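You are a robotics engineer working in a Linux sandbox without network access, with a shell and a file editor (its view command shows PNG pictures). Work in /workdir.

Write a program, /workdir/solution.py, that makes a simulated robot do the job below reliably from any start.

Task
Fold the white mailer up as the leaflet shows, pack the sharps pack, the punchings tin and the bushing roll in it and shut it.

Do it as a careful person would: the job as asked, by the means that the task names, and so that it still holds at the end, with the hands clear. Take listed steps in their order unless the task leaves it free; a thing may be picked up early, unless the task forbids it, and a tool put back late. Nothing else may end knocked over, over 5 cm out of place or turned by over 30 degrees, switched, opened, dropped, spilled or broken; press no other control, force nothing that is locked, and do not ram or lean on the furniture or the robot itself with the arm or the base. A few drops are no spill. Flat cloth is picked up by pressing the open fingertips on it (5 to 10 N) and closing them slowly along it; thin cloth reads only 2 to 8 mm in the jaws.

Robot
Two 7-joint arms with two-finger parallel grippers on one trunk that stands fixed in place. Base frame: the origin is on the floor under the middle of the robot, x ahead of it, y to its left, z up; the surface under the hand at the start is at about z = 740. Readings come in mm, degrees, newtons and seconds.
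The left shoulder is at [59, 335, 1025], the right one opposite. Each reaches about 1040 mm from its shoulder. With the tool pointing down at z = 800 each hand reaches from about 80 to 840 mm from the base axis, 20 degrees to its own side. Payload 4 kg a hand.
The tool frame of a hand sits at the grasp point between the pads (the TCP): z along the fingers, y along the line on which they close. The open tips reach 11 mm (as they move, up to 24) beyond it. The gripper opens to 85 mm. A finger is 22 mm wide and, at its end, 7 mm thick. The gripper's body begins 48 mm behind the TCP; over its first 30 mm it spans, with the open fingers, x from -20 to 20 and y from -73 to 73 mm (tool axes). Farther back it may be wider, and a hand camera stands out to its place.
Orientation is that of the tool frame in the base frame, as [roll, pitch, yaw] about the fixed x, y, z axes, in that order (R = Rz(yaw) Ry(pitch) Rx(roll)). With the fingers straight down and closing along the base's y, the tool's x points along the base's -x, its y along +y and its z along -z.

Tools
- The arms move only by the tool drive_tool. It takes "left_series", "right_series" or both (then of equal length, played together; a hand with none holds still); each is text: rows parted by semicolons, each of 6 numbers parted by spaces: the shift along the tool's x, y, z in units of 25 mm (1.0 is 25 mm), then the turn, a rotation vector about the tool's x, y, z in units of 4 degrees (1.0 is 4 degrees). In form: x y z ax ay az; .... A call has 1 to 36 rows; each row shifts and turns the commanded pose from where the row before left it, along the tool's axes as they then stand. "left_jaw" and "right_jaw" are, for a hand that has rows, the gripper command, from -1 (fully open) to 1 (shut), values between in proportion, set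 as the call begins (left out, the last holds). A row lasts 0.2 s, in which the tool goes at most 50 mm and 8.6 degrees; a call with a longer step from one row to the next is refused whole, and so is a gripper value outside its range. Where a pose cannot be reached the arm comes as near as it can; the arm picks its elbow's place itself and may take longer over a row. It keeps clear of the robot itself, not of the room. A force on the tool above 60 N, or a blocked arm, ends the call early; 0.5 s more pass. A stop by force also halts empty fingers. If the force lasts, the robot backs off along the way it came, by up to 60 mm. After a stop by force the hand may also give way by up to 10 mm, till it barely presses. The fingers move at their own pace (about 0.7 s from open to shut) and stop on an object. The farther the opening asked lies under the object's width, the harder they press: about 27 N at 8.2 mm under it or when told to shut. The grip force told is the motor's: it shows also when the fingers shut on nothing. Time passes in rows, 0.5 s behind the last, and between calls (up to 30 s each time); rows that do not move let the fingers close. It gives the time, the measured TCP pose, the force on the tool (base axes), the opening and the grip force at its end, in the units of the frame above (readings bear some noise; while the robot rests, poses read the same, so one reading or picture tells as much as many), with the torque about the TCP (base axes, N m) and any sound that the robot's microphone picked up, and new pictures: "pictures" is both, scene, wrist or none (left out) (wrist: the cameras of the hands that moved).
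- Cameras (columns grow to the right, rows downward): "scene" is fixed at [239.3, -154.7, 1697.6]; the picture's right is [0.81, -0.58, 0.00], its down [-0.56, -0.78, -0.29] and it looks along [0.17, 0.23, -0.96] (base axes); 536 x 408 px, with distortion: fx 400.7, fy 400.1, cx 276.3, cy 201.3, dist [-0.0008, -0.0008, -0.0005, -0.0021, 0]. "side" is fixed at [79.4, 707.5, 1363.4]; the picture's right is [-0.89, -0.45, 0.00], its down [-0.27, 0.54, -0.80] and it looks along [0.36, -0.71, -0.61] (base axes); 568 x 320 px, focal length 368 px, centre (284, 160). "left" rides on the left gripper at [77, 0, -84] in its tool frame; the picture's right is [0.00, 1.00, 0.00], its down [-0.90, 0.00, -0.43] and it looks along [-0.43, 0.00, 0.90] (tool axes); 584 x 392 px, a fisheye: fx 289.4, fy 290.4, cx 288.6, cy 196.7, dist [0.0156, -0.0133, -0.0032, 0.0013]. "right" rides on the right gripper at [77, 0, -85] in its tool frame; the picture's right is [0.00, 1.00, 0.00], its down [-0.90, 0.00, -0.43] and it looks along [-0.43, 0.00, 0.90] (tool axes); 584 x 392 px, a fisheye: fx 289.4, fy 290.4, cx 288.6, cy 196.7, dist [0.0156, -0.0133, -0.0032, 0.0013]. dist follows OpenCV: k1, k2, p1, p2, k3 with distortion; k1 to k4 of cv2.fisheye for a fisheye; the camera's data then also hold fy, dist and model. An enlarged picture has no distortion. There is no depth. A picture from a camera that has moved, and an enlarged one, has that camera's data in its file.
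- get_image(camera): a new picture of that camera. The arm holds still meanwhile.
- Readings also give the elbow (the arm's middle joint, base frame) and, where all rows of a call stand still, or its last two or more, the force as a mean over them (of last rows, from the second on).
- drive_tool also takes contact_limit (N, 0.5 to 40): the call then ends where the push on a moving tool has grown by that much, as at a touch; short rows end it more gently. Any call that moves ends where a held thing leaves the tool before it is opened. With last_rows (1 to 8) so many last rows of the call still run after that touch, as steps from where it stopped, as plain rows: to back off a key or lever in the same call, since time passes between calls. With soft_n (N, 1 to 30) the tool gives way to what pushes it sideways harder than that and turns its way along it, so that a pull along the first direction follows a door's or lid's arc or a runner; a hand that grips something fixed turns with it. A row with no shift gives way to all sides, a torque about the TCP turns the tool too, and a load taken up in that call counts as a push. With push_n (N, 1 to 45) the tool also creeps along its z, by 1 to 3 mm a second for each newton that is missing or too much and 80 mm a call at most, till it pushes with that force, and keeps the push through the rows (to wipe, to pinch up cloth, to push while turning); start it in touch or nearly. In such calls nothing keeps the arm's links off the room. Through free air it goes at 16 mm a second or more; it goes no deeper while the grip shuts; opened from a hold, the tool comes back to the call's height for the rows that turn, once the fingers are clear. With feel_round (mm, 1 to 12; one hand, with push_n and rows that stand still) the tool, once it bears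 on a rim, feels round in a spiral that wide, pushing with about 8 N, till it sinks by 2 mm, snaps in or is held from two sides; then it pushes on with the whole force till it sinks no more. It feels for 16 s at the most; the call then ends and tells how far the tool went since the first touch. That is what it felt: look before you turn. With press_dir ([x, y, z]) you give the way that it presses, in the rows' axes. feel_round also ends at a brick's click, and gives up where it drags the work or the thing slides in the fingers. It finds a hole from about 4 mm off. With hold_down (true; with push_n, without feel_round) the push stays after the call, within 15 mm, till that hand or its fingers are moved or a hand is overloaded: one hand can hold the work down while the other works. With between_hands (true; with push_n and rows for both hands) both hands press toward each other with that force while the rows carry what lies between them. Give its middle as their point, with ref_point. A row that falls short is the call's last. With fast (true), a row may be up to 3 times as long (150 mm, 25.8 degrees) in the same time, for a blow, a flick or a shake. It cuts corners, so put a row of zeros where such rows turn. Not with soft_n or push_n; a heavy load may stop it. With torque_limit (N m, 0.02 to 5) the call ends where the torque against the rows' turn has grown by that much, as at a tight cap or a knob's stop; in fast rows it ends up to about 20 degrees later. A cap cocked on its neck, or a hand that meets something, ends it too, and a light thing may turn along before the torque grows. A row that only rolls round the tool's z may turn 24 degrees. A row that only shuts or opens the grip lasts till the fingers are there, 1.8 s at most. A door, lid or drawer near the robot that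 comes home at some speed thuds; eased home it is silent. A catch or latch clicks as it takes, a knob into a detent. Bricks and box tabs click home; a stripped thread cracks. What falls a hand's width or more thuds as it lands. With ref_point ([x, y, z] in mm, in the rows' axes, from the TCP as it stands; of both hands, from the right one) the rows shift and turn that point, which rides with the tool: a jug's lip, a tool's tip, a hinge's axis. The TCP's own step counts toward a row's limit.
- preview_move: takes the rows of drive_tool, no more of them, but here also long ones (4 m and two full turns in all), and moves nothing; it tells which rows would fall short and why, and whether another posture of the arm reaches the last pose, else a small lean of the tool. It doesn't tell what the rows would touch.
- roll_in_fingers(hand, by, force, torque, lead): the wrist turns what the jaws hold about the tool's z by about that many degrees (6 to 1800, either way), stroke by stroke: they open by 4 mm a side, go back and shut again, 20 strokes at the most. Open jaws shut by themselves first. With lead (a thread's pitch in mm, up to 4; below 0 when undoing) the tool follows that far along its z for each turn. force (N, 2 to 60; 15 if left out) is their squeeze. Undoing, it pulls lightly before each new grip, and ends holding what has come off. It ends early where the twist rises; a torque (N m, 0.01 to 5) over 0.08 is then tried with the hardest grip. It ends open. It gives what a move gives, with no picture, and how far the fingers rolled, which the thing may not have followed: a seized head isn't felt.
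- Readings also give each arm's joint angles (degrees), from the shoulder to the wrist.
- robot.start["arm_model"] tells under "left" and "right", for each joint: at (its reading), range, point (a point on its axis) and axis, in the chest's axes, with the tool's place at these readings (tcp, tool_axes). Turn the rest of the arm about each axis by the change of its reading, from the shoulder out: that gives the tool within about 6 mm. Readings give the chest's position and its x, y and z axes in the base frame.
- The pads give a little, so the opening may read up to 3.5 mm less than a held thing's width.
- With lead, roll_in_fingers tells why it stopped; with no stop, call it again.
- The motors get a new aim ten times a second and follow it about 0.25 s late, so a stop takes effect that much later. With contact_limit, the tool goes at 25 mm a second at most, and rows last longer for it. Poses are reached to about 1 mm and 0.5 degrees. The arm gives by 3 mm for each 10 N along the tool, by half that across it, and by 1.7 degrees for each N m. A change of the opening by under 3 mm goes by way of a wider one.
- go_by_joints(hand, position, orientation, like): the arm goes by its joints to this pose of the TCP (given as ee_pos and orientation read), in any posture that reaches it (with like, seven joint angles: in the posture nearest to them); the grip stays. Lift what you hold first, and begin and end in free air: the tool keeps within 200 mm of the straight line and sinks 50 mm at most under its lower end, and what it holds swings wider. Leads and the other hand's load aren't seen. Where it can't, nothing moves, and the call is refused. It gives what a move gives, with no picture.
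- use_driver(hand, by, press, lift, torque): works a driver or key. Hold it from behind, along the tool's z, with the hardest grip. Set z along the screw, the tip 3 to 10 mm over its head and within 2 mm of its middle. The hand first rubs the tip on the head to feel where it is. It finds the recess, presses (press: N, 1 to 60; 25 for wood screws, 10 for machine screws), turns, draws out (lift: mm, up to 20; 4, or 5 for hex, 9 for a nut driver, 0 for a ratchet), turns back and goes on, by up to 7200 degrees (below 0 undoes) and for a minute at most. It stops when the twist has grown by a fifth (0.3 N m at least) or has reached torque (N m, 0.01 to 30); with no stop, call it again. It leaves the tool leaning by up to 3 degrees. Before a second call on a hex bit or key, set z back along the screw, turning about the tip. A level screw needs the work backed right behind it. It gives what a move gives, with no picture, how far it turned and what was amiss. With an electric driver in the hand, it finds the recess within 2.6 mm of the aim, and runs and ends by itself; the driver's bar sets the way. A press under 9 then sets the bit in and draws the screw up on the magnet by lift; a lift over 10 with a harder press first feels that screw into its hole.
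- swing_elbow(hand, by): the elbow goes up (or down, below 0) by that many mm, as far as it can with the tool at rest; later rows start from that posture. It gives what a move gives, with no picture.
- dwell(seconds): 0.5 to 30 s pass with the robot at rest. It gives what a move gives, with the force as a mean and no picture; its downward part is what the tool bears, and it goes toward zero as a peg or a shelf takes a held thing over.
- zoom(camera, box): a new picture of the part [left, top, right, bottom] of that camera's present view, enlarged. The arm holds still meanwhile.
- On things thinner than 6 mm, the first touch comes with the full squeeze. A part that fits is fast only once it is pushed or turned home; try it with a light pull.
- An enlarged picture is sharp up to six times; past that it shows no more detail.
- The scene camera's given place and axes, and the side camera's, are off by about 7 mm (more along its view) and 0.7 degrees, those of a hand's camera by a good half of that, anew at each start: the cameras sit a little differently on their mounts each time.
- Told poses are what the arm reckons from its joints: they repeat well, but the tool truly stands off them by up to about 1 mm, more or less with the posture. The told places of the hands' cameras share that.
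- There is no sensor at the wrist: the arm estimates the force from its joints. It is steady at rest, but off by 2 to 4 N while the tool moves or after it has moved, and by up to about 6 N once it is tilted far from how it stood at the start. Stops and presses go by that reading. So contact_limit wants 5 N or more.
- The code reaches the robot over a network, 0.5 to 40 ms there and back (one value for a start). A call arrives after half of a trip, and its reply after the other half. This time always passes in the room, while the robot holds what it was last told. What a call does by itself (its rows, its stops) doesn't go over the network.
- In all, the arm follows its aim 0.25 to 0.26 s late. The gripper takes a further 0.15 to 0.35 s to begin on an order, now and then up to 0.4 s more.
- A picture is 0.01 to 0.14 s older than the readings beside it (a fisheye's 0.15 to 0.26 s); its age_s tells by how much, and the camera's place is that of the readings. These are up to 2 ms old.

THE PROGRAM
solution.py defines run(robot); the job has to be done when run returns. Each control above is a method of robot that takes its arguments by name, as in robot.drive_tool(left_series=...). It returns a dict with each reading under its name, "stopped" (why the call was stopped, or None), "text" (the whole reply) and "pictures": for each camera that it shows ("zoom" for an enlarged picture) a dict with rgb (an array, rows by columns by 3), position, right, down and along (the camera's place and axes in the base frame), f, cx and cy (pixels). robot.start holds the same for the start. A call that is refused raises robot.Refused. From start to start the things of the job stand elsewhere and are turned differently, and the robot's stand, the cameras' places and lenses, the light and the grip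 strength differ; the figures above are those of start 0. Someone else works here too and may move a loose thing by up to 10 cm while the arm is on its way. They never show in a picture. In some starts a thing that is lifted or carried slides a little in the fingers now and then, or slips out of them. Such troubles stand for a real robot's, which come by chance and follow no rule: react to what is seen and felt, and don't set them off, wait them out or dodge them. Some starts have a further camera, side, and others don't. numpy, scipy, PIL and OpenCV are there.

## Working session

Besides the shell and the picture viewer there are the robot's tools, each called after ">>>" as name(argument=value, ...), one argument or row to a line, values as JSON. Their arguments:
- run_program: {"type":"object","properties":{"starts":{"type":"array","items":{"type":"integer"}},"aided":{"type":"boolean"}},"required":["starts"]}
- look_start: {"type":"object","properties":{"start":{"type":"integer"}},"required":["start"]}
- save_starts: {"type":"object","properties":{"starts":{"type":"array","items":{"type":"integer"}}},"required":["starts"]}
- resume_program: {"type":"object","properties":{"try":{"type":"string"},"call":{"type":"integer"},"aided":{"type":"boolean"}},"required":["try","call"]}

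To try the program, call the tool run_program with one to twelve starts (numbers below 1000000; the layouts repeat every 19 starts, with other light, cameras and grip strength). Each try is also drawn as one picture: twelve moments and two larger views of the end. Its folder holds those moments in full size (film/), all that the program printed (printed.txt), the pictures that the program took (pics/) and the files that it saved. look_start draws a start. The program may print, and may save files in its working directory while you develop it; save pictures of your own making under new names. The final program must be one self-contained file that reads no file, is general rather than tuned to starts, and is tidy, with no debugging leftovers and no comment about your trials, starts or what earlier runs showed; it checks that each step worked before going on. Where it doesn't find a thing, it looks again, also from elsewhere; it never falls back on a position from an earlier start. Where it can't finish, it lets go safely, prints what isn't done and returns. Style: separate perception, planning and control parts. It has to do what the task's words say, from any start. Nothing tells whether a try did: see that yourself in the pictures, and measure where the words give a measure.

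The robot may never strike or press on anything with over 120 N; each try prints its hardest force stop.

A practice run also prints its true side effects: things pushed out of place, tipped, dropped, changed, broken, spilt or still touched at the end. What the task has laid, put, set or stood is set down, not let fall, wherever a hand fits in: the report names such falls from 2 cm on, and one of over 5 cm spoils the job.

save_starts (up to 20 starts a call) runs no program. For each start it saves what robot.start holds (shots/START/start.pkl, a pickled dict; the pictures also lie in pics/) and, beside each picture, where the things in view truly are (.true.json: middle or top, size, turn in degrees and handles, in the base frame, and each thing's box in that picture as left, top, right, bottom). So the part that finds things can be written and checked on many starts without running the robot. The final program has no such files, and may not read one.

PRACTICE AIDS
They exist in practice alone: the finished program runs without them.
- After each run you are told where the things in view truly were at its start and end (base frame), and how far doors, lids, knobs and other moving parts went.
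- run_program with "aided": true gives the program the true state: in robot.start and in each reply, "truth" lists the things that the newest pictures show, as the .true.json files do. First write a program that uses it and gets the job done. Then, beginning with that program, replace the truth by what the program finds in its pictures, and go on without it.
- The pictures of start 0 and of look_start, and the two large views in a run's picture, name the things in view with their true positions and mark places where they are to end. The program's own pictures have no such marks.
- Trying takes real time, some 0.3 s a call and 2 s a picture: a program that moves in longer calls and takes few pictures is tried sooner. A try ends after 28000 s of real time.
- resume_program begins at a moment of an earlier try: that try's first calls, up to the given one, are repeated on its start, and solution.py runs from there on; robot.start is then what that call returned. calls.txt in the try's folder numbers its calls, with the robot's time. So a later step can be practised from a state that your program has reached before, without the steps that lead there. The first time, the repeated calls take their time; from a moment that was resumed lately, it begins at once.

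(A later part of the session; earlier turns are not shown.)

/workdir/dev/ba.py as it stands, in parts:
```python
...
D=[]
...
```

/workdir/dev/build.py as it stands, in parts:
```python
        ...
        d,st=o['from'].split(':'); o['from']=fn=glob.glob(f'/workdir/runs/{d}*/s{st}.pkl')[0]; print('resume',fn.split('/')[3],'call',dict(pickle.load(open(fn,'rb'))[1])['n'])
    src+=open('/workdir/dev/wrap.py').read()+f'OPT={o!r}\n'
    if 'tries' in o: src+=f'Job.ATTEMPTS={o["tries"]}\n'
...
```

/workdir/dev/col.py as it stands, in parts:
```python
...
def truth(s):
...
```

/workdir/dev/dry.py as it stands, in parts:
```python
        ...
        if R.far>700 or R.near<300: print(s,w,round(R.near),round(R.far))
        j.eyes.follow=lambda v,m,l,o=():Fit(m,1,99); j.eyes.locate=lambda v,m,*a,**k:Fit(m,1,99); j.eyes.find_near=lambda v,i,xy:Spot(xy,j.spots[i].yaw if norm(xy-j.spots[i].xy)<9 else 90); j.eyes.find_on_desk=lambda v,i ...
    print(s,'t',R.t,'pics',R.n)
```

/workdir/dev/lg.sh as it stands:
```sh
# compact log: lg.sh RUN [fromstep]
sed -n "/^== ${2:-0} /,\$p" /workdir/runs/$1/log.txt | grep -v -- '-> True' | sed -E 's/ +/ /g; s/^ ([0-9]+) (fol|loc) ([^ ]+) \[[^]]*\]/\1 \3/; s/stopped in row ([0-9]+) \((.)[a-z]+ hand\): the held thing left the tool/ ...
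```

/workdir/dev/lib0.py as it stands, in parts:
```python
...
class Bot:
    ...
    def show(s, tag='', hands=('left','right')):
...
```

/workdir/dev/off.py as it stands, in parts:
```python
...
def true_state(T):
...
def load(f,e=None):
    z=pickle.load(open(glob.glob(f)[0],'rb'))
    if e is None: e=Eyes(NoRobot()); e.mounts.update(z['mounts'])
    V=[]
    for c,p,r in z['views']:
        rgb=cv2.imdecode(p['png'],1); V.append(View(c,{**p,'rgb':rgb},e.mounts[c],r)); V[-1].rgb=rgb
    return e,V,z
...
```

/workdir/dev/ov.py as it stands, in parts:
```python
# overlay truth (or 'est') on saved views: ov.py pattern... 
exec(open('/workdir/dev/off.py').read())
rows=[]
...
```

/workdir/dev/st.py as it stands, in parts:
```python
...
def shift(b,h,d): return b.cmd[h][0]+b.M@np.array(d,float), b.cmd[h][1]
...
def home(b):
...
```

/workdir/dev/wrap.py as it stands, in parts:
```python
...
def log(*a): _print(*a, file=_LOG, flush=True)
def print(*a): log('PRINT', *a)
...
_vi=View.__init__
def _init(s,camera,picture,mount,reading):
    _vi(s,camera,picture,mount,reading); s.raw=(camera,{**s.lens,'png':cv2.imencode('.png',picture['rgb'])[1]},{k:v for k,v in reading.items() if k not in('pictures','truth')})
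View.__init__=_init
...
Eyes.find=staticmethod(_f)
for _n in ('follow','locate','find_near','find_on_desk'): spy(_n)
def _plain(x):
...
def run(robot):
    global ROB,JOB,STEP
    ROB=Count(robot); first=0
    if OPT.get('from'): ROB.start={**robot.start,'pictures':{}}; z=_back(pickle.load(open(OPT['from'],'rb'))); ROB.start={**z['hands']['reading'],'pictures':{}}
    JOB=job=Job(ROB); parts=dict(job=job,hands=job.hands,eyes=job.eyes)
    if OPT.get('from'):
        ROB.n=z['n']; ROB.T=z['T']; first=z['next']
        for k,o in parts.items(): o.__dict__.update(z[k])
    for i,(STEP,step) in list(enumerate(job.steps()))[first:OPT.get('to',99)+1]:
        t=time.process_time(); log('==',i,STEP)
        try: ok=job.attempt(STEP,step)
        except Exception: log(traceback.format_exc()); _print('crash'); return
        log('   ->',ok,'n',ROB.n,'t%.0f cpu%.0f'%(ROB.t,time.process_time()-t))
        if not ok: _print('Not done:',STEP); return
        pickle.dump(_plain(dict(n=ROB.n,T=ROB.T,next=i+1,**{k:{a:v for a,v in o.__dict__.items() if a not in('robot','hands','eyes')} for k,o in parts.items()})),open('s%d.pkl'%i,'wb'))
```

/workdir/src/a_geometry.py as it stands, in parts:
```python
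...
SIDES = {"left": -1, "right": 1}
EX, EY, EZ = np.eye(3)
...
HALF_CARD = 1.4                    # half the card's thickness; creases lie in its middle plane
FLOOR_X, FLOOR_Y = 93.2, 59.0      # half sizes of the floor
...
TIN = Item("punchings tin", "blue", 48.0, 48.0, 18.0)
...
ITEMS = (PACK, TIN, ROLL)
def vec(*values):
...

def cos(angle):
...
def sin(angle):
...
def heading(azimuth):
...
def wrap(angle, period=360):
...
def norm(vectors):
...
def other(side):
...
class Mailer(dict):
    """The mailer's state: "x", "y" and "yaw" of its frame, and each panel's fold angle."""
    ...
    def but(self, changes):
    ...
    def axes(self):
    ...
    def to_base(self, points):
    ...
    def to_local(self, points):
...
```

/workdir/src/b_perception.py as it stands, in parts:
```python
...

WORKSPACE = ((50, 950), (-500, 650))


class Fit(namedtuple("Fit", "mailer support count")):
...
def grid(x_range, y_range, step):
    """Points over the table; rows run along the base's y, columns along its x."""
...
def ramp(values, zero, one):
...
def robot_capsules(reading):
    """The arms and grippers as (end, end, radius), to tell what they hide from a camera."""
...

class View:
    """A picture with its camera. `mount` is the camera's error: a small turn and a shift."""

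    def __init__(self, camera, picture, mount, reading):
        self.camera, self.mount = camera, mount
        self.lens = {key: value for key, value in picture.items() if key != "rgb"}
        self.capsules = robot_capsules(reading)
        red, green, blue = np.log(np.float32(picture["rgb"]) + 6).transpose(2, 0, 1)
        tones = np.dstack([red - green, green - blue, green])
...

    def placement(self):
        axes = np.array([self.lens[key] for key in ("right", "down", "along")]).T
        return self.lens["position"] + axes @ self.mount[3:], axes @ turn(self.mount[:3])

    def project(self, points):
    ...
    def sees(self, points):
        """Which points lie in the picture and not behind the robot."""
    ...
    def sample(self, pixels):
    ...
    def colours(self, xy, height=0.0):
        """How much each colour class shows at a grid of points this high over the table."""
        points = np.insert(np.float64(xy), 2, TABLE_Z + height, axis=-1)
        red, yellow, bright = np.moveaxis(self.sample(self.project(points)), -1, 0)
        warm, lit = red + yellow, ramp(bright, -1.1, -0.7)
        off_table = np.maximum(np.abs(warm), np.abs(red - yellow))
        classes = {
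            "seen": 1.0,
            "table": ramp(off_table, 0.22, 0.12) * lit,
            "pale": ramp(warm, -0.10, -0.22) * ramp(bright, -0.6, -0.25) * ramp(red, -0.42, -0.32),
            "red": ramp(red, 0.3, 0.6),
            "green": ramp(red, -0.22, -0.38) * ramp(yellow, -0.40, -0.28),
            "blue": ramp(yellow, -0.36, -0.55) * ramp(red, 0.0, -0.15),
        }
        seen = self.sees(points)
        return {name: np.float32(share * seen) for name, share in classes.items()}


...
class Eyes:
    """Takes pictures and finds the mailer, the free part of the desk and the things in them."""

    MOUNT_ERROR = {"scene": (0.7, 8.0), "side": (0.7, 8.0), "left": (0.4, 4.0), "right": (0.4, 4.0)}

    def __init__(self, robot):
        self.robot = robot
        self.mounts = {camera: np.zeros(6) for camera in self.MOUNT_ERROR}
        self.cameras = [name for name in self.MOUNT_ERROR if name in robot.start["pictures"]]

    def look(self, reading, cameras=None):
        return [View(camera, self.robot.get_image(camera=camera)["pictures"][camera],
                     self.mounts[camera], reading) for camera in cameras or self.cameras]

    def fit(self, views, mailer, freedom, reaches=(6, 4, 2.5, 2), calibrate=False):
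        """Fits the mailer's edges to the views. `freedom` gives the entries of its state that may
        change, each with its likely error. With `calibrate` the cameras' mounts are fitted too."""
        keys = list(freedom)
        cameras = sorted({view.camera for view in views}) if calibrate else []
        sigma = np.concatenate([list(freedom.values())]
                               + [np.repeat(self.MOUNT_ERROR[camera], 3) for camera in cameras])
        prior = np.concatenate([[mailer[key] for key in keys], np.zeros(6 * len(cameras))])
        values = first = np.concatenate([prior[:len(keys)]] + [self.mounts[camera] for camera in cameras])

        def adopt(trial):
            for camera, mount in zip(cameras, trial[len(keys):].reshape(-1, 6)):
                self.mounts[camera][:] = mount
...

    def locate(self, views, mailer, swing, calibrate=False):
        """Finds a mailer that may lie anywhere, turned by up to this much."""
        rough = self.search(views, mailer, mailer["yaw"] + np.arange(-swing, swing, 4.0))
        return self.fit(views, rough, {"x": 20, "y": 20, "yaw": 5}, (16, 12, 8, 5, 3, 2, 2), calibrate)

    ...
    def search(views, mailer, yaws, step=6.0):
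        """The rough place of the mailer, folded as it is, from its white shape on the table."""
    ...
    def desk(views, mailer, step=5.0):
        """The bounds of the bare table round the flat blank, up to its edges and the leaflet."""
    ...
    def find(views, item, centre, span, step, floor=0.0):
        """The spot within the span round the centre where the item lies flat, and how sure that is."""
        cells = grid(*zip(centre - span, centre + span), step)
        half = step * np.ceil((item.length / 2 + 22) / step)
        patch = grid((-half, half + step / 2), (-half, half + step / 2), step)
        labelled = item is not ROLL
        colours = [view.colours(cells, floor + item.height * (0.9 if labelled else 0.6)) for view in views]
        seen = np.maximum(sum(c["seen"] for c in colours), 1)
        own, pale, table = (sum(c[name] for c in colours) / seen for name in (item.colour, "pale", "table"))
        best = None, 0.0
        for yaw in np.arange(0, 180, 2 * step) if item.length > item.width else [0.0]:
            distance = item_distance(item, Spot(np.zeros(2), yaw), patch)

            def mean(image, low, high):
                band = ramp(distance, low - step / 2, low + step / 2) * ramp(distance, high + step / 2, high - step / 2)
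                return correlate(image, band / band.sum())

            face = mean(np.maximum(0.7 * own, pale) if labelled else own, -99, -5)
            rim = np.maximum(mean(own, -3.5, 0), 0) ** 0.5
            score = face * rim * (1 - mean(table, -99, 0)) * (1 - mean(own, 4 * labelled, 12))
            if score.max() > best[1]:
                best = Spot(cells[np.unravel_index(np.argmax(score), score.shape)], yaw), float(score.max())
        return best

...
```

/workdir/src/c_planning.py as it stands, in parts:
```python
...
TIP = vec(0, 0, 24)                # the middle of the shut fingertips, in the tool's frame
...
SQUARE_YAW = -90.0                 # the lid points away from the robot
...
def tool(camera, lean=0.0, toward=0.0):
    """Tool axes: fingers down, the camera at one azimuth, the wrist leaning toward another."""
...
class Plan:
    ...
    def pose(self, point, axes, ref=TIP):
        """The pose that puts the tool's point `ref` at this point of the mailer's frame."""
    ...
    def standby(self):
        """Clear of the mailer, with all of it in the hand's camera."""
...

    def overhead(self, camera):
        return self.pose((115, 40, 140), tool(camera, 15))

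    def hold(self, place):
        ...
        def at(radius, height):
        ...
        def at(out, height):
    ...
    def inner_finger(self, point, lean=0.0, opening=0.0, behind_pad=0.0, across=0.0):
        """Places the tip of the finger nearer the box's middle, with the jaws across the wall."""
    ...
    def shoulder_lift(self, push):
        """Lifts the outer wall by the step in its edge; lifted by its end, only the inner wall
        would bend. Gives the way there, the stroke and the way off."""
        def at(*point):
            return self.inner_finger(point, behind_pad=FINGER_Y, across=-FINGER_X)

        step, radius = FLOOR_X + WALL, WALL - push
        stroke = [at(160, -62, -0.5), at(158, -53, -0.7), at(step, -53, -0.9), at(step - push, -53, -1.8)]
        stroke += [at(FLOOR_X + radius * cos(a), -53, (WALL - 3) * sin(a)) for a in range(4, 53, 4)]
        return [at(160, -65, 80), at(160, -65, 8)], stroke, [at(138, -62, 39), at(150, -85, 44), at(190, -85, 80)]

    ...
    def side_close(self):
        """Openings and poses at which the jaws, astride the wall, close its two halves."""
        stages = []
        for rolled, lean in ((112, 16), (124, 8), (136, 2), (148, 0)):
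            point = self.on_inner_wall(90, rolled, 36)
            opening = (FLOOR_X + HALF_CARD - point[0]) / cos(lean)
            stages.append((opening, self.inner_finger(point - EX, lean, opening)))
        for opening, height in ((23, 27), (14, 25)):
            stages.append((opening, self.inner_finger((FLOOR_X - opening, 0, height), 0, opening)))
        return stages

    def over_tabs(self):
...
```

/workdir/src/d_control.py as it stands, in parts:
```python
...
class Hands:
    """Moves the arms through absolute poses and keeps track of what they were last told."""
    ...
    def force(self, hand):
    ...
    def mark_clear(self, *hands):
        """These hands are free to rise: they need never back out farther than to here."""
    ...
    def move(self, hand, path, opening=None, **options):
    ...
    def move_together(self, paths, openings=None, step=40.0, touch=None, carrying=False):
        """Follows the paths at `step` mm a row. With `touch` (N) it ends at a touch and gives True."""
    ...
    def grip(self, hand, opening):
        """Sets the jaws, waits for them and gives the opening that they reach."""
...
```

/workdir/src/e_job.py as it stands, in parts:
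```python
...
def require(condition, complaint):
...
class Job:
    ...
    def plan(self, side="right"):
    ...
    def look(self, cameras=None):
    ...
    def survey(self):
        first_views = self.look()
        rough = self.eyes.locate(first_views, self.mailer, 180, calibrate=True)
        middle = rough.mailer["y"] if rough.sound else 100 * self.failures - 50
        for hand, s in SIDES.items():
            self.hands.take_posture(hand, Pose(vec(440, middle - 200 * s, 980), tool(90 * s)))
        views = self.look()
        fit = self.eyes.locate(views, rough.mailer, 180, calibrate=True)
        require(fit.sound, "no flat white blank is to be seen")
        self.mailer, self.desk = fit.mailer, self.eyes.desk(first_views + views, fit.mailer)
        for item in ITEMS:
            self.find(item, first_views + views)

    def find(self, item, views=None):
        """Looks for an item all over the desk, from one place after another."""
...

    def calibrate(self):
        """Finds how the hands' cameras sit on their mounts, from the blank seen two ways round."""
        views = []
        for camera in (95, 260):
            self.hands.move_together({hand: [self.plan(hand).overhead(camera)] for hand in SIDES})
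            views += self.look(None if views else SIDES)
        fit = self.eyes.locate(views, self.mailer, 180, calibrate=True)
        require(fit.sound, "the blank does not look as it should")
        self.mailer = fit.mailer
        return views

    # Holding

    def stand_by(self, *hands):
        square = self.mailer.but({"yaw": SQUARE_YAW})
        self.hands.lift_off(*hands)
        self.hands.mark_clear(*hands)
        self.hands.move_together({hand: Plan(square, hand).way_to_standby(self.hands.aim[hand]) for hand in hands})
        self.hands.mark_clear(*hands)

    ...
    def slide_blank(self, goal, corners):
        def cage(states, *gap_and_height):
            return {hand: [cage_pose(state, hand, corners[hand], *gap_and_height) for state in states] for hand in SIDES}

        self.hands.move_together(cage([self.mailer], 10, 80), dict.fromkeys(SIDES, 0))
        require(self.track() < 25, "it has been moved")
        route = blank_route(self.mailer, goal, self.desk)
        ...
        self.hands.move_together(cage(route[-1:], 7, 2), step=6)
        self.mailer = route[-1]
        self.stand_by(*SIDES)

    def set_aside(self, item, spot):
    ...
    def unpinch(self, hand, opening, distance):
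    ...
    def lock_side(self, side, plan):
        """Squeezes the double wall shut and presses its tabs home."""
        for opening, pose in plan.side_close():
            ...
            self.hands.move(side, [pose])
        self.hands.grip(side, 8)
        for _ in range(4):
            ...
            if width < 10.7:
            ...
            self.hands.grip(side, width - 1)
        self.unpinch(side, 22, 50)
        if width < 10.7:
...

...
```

View /workdir/dev/m0.png

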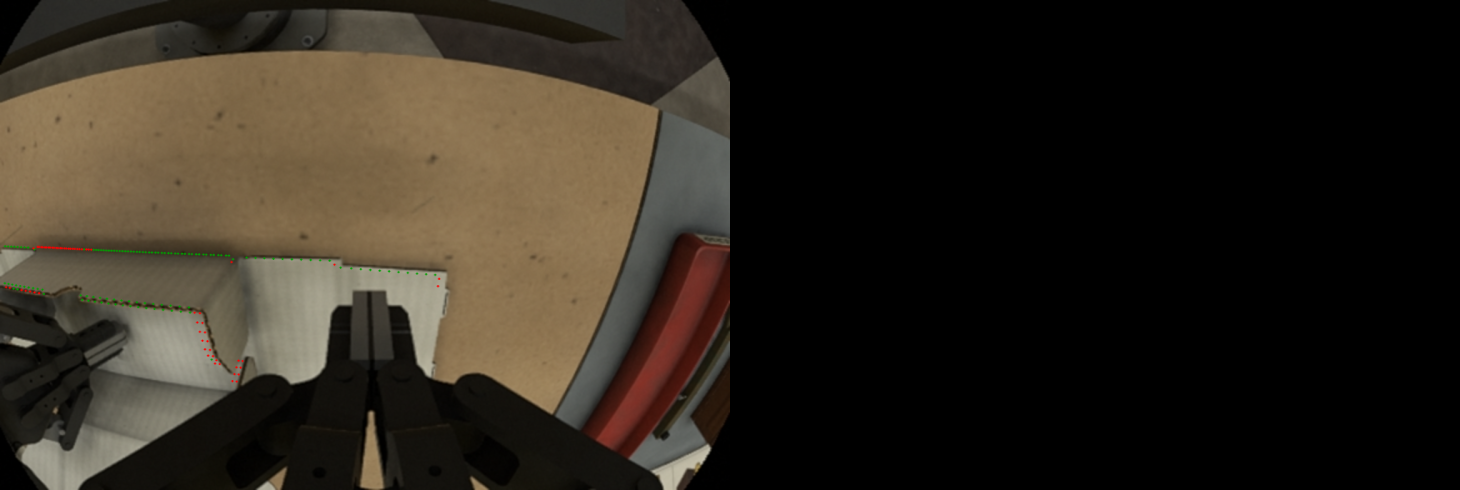

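```bash
cd /workdir; grep tin runs/039_start15/log.txt | head -5 | cut -c1-70; cat > /tmp/x.py <<'E'
exec(open('/workdir/dev/off.py').read())
fs=sorted(glob.glob('runs/039_start15/p*desk_pu*'))[:3]; T=[]
for f in fs:
    e,V,z=load(f); c=vec(*z['truth'][TIN.name]['centre'][:2]); g=grid(*zip(c-45,c+45),1.0)
    for v in V:
        C=v.colours(g,16.2)
        if C['seen'].mean()<.3: continue
        im=cv2.remap(v.rgb,np.float32(v.project(np.insert(g,2,756.2,axis=-1))),None,cv2.INTER_LINEAR)[...,::-1].copy(); cv2.putText(im,v.camera,(0,10),0,.4,(0,0,255))
        T.append(np.vstack([im,np.uint8(255*np.dstack([C['blue'],C['pale'],C['table']]))]))
cv2.imwrite('dev/m0.png',np.hstack(T))
E
python /tmp/x.py
```

```text
   12 find_on_desk punchings tin None score 0.09 e [387.0, -170.0, 749
   18 find_on_desk punchings tin None score 0.14 e [387.0, -170.0, 749
   24 find_on_desk punchings tin None score 0.06 e [387.0, -170.0, 749
   30 find_on_desk punchings tin None score 0.12 e [387.0, -170.0, 749
   36 find_on_desk punchings tin None score 0.13 e [387.0, -170.0, 749
```

View /workdir/dev/m0.png

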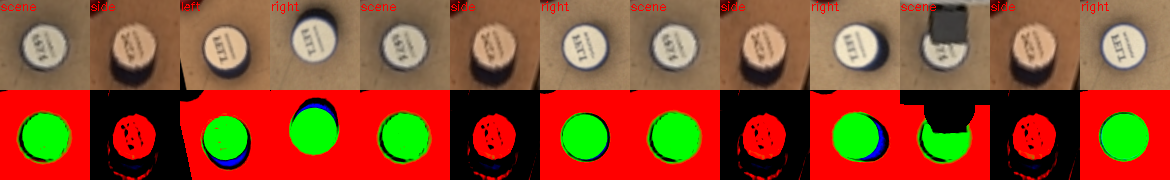

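```bash
cd /workdir; cat > /tmp/x.py <<'E'
exec(open('/workdir/dev/off.py').read()); sys.path.insert(0,'dev'); from col import truth
np.set_printoptions(precision=2)
def cols(v,rgb,t):
    r,g,b=np.log(np.float32(rgb)+6).transpose(2,0,1); v.tones=np.dstack([r-g,g-b,g]); o=[]
    for pts in ([(s*x,y,0) for s in(-1,1) for x,y in((165,90),(190,90),(150,140),(160,200),(120,250),(170,-85),(235,0))],[(x,y,3) for x in(-180,-120,-50,0,50,120,180) for y in(-30,30)]):
        P=t.to_base(pts); ok=v.sees(P); o+=list(np.median(v.sample(v.project(P[ok])[None])[0],0)) if ok.sum()>2 else [np.nan]*3
    return np.array(o)
A={}
for s in range(19):
    st=pickle.load(open(f'shots/{s}/start.pkl','rb')); t=true_state(truth(s))
    for c,p in st['pictures'].items(): A.setdefault(c,[]).append(cols(View(c,p,np.zeros(6),st),p['rgb'],t))
for c,a in A.items(): a=np.array(a); a[:,3:]-=a[:,:3]; print(c,np.nanmin(a,0),np.nanmax(a,0))
for run in ('039_start4','039_start9'):
    A={}
    for f in sorted(glob.glob(f'runs/{run}/p*_[fl]o[lc]*'))[:14]:
        e,V,z=load(f)
        for v in V: A.setdefault(v.camera,[]).append(cols(v,v.rgb,true_state(z['truth'])))
    for c,a in A.items(): print(run,c,np.nanpercentile(a,10,0)[:3],np.nanpercentile(a,90,0)[:3])
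E
python /tmp/x.py 2>/dev/null
```

```text
scene [ 0.11  0.18  4.74 -0.17 -0.21  0.34] [ 0.24  0.32  5.14 -0.14 -0.19  0.4 ]
right [ 0.12  0.19  4.69 -0.16 -0.23  0.16] [ 0.21  0.32  5.41 -0.13 -0.18  0.42]
left [ 0.12  0.2   4.79 -0.16 -0.25  0.27] [ 0.29  0.36  5.3  -0.13 -0.18  0.41]
side [ 0.13  0.18  4.72 -0.16 -0.21  0.33] [ 0.37  0.39  5.15 -0.14 -0.19  0.41]
039_start4 scene [0.16 0.3  4.73] [0.17 0.31 4.74]
039_start4 side [0.2  0.31 4.71] [0.21 0.31 4.72]
039_start4 left [0.17 0.31 4.77] [0.18 0.33 4.92]
039_start4 right [0.14 0.29 4.79] [0.16 0.31 4.9 ]
039_start9 scene [0.14 0.26 4.84] [0.14 0.27 4.96]
039_start9 side [0.15 0.28 5.09] [0.15 0.28 5.11]
039_start9 left [0.14 0.25 4.99] [0.15 0.28 5.14]
039_start9 right [0.16 0.3  4.91] [0.16 0.31 5.06]
```

```bash
cd /workdir; python - <<'E'
p='/workdir/src/b_perception.py'; s=open(p).read()
a=s.index('class View:'); b=s.index('    def placement(self)')
s=s[:a]+'''def tones_of(rgb):
    """Redness, yellowness and brightness, as logarithms: light and colour cast only shift them."""
    red, green, blue = np.log(np.float32(rgb) + 6).transpose(2, 0, 1)
    return np.dstack([red - green, green - blue, green])


def table_tone(rgb):
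    """The tone of the brown desk in a picture that shows much of it."""
    tones = tones_of(rgb).reshape(-1, 3)
    brown = tones[np.all((tones > (0.07, 0.14, 4.4)) & (tones < (0.48, 0.50, 5.55)), axis=1)]
    if len(brown) < 500:
        return vec(0.19, 0.28, 4.9)
    warmth = brown[:, 0] + brown[:, 1]
    return np.median(brown[warmth > np.percentile(warmth, 75) - 0.15], axis=0)


class View:
    """A picture with its camera. `mount` is the camera's error: a small turn and a shift."""

    def __init__(self, camera, picture, mount, table, reading):
        self.camera, self.mount = camera, mount
        self.lens = {key: value for key, value in picture.items() if key != "rgb"}
        self.capsules = robot_capsules(reading)
        self.tones = np.float32(tones_of(picture["rgb"]) - table)

'''+s[b:]
s=s.replace('''        self.cameras = [name for name in self.MOUNT_ERROR if name in robot.start["pictures"]]
''','''        self.tables = {camera: table_tone(picture["rgb"]) for camera, picture in robot.start["pictures"].items()}
''').replace('''self.mounts[camera], reading) for camera in cameras or self.cameras]''','''self.mounts[camera], self.tables[camera], reading) for camera in cameras or self.tables]''')
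s=s.replace('''"blue": ramp(yellow, -0.36, -0.55) * ramp(red, 0.0, -0.15),''','''"blue": ramp(yellow + 0.15 * np.clip(bright, -1.2, 0), -0.33, -0.55) * ramp(red, 0.0, -0.15),''')
s=s.replace('''            rim = np.maximum(mean(own, -3.5, 0), 0) ** 0.5
''','''            rim = np.maximum(mean(own, -3.5, 0), 0.4 * mean(table, 5, 14) ** 4) ** 0.5
''')
s=s.replace('''calibrate=False):
        """Fits''','''calibrate=()):
        """Fits''').replace('''With `calibrate` the cameras' mounts are fitted too.''','''So may the mounts of the cameras to `calibrate`.''').replace('''sorted({view.camera for view in views}) if calibrate else []''','''sorted({view.camera for view in views} & set(calibrate))''').replace('swing, calibrate=False','swing, calibrate=()')
s=s.replace('''    MOUNT_ERROR = {"scene": (0.7, 8.0), "side": (0.7, 8.0), "left": (0.4, 4.0), "right": (0.4, 4.0)}

''','').replace('self.MOUNT_ERROR','CAMERAS').replace('''WORKSPACE = ((50, 950), (-500, 650))
''','''WORKSPACE = ((50, 950), (-500, 650))
CAMERAS = {"scene": (0.7, 8.0), "side": (0.7, 8.0), "left": (0.3, 4.0), "right": (0.3, 4.0)}   # likely errors
''')
open(p,'w').write(s)

p='/workdir/src/c_planning.py'; s=open(p).read()
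s=s.replace('''    def overhead(self, camera):
        return self.pose((115, 40, 140), tool(camera, 15))
''','''    def viewpoints(self):
        """Far apart and turned against each other, so that the camera's errors show."""
        return [self.pose((125, -50, 110), tool(95, 10)), self.pose((125, 200, 110), tool(180, 10)),
                self.pose((125, 170, 110), tool(262, 10)), self.standby()]

    def over_side(self):
        return self.pose((170, 15, 70), tool(265))
''')
s=s.replace('''return [at(160, -65, 80), at(160, -65, 8)], stroke, [at(138, -62, 39), at(150, -85, 44), at(190, -85, 80)]''','''way_off = [at(138, -62, 39), at(150, -85, 44), at(190, -85, 80), self.over_side()]
        return [self.over_side(), at(160, -65, 40), at(160, -65, 8)], stroke, way_off''')
s=s.replace('''        for opening, height in ((23, 27), (14, 25)):
            stages.append((opening, self.inner_finger((FLOOR_X - opening, 0, height), 0, opening)))
        return stages
''','''        return stages + [(23, self.astride(23, 24))]

    def astride(self, opening, height):
        return self.inner_finger((FLOOR_X + HALF_CARD - opening, 0, height), 0, opening)
''')
open(p,'w').write(s)

p='/workdir/src/e_job.py'; s=open(p).read()
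s=s.replace('calibrate=True','CAMERAS')
a=s.index('    def calibrate'); b=s.index('    # Holding')
s=s[:a]+'''    def calibrate(self):
        """Finds how the cameras sit on their mounts, from the flat blank seen from several places."""
        views = []
        for poses in zip(*(self.plan(hand).viewpoints() for hand in SIDES)):
            self.hands.move_together({hand: [pose] for hand, pose in zip(SIDES, poses)})
            views += self.look(SIDES)
        views += self.look(sorted(set(self.eyes.tables) - set(SIDES)))
        fit = self.eyes.locate(views, self.mailer, 180)
        require(fit.count > 100, "the blank is not to be seen")
        for hand in SIDES:
            own = self.eyes.settle([view for view in views if view.camera == hand], fit.mailer, [hand])
            require(own.sound, "the blank does not look as it should")
        self.mailer = self.eyes.settle(views, fit.mailer, ["scene", "side"]).mailer
        return views

'''+s[b:]
s=s.replace('''        self.mailer = route[-1]
        self.stand_by(*SIDES)
''','''        self.hands.move_together(cage(route[-1:], 7, 60))
        self.hands.mark_clear(*SIDES)
        self.mailer = route[-1].but({"yaw": SQUARE_YAW})
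''')
a=s.index('        self.hands.grip(side, 8)'); b=s.index('        self.unpinch(side, 22, 50)')
s=s[:a]+'''        width = self.hands.width(side)
        for _ in range(6):
            self.hands.move(side, [plan.astride(max(width - 6, 10), 24)])
            self.hands.grip(side, max(width - 8, 0))
            self.hands.move(side, [plan.astride(max(width - 10, 10), 28)] * 3, 0)
            width = self.hands.width(side)
            if width < 10.7:
                break
            self.hands.grip(side, width + 1)
'''+s[b:]
s=s.replace('"""Squeezes the double wall shut and presses its tabs home."""','"""Squeezes the double wall shut, lifting a little so that its tabs slide over the floor,\n        and presses them into their slots."""')
open(p,'w').write(s)
p='/workdir/src/b_perception.py'; s=open(p).read()
s=s.replace('''        rough = self.search(views, mailer, mailer["yaw"] + np.arange(-swing, swing, 4.0))
        return self.fit(views, rough,''','''        return self.settle(views, self.search(views, mailer, mailer["yaw"] + np.arange(-swing, swing, 4.0)), calibrate)

    def settle(self, views, rough, calibrate):
        return self.fit(views, rough,''')
open(p,'w').write(s)
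p='/workdir/dev/wrap.py'; s=open(p).read()
s=s.replace('camera,picture,mount,reading','camera,picture,mount,table,reading').replace("{**s.lens,'png'","{**s.lens,'table':table,'png'").replace("('follow','locate',","('follow','settle',")
s=s.replace("        for k,o in parts.items(): o.__dict__.update(z[k])","        for k,o in parts.items(): o.__dict__.update(z[k])\n        if not job.eyes.tables: job.eyes.tables={c:vec(.15,.28,4.95) for c in CAMERAS}")
open(p,'w').write(s)
p='/workdir/dev/off.py'; s=open(p).read()
s=s.replace("e.mounts[c],r))","e.mounts[c],p['table'] if 'table' in p else table_tone(rgb),r))")
open(p,'w').write(s)
E
sed -i 's/(fol|loc)/(fol|loc|set)/' dev/lg.sh; sed -i "s/p\*_\[fl\]o\[lc\]\*/p*_[fls][oe][lct]*/" dev/ba.py; sed -i 's/j.eyes.locate=lambda/j.eyes.settle=j.eyes.locate=lambda/' dev/dry.py
cat > dev/t2.py <<'E'
exec(open('/workdir/dev/off.py').read()); sys.path.insert(0,'dev'); from col import truth
o=[]
for s in range(19):
    st=pickle.load(open(f'shots/{s}/start.pkl','rb')); T=truth(s)
    class R:
        start=st
        def get_image(s,camera): return st
    e=Eyes(R()); V=e.look(st); f=e.locate(V,Mailer(x=500),180,CAMERAS); d=e.desk(V,f.mailer); low,high=vec(d.near-30,d.right),vec(d.far+30,d.left+10); r=[f.support]
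    for it in ITEMS:
        p,q=e.find(V,it,(low+high)/2,(high-low)/2,2.5); r+=[norm(p.xy-T[it.name]['centre'][:2]),q]
        c=vec(*T[it.name]['centre']); u=heading(T[it.name]['yaw'])*(it.length-it.width+2)/2
        for v in V: v.capsules.append((c-u+5*EZ,c+u+5*EZ,45)); v.capsules.append((c-u+25*EZ,c+u+25*EZ,45))
        r.append(e.find(V,it,(low+high)/2,(high-low)/2,2.5)[1])
        for v in V: del v.capsules[-2:]
    o.append(r)
np.set_printoptions(precision=2); print(np.min(o,0)); print(np.max(o,0))
E
python dev/t2.py; python dev/dry.py 9 18 2>&1 | grep "square\|pics\|Error"
cat > dev/p_lock.py <<'E'
_mt=Hands.move_together
def _m(s,paths,*a,**k):
    r=_mt(s,paths,*a,**k)
    if any(f.name=='lock_side' for f in traceback.extract_stack()[-5:]):
        h=list(paths)[0]
        if s.opening[h]<24:
            ROB.get_image(camera=other(h)); o,t,i=[ROB.T['white mailer '+h+k]['now'] for k in (' outer wall',' wall top',' inner wall')]; d=lambda a:vec(cos(a),sin(a)); p=s.pose(h); m=JOB.mailer
            log(' ',o,t,i,'tab',vec(93.2,1.4)+58*d(o)+6.9*d(o+t)+57.4*d(o+t+i),m.to_local(p.position+p.axes@TIP)[::2],(s.force(h)@m.axes)[::2],'w%.0f/%.1f g%.0f'%(s.opening[h],s.width(h),s.reading[h+'_gripper_force']))
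    return r
Hands.move_together=_m
E
python dev/build.py fix=1 tries=2 patch=p_lock.py
```

```text
[0.86 1.12 0.41 0.14 0.5  0.44 0.25 1.   0.76 0.  ]
[0.98 6.67 0.62 0.26 9.01 0.56 0.44 6.73 0.87 0.17]
9 lay the blank square 270 689
9 t 515.3999999999988 pics 126
18 t 475.29999999999893 pics 122
```

```bash
cd /workdir && ls && wc -l src/*.py
```

```text
dev
pics
runs
shots
solution.py
src
start0
  210 src/a_geometry.py
  374 src/b_perception.py
  452 src/c_planning.py
  141 src/d_control.py
  432 src/e_job.py
 1609 total
```

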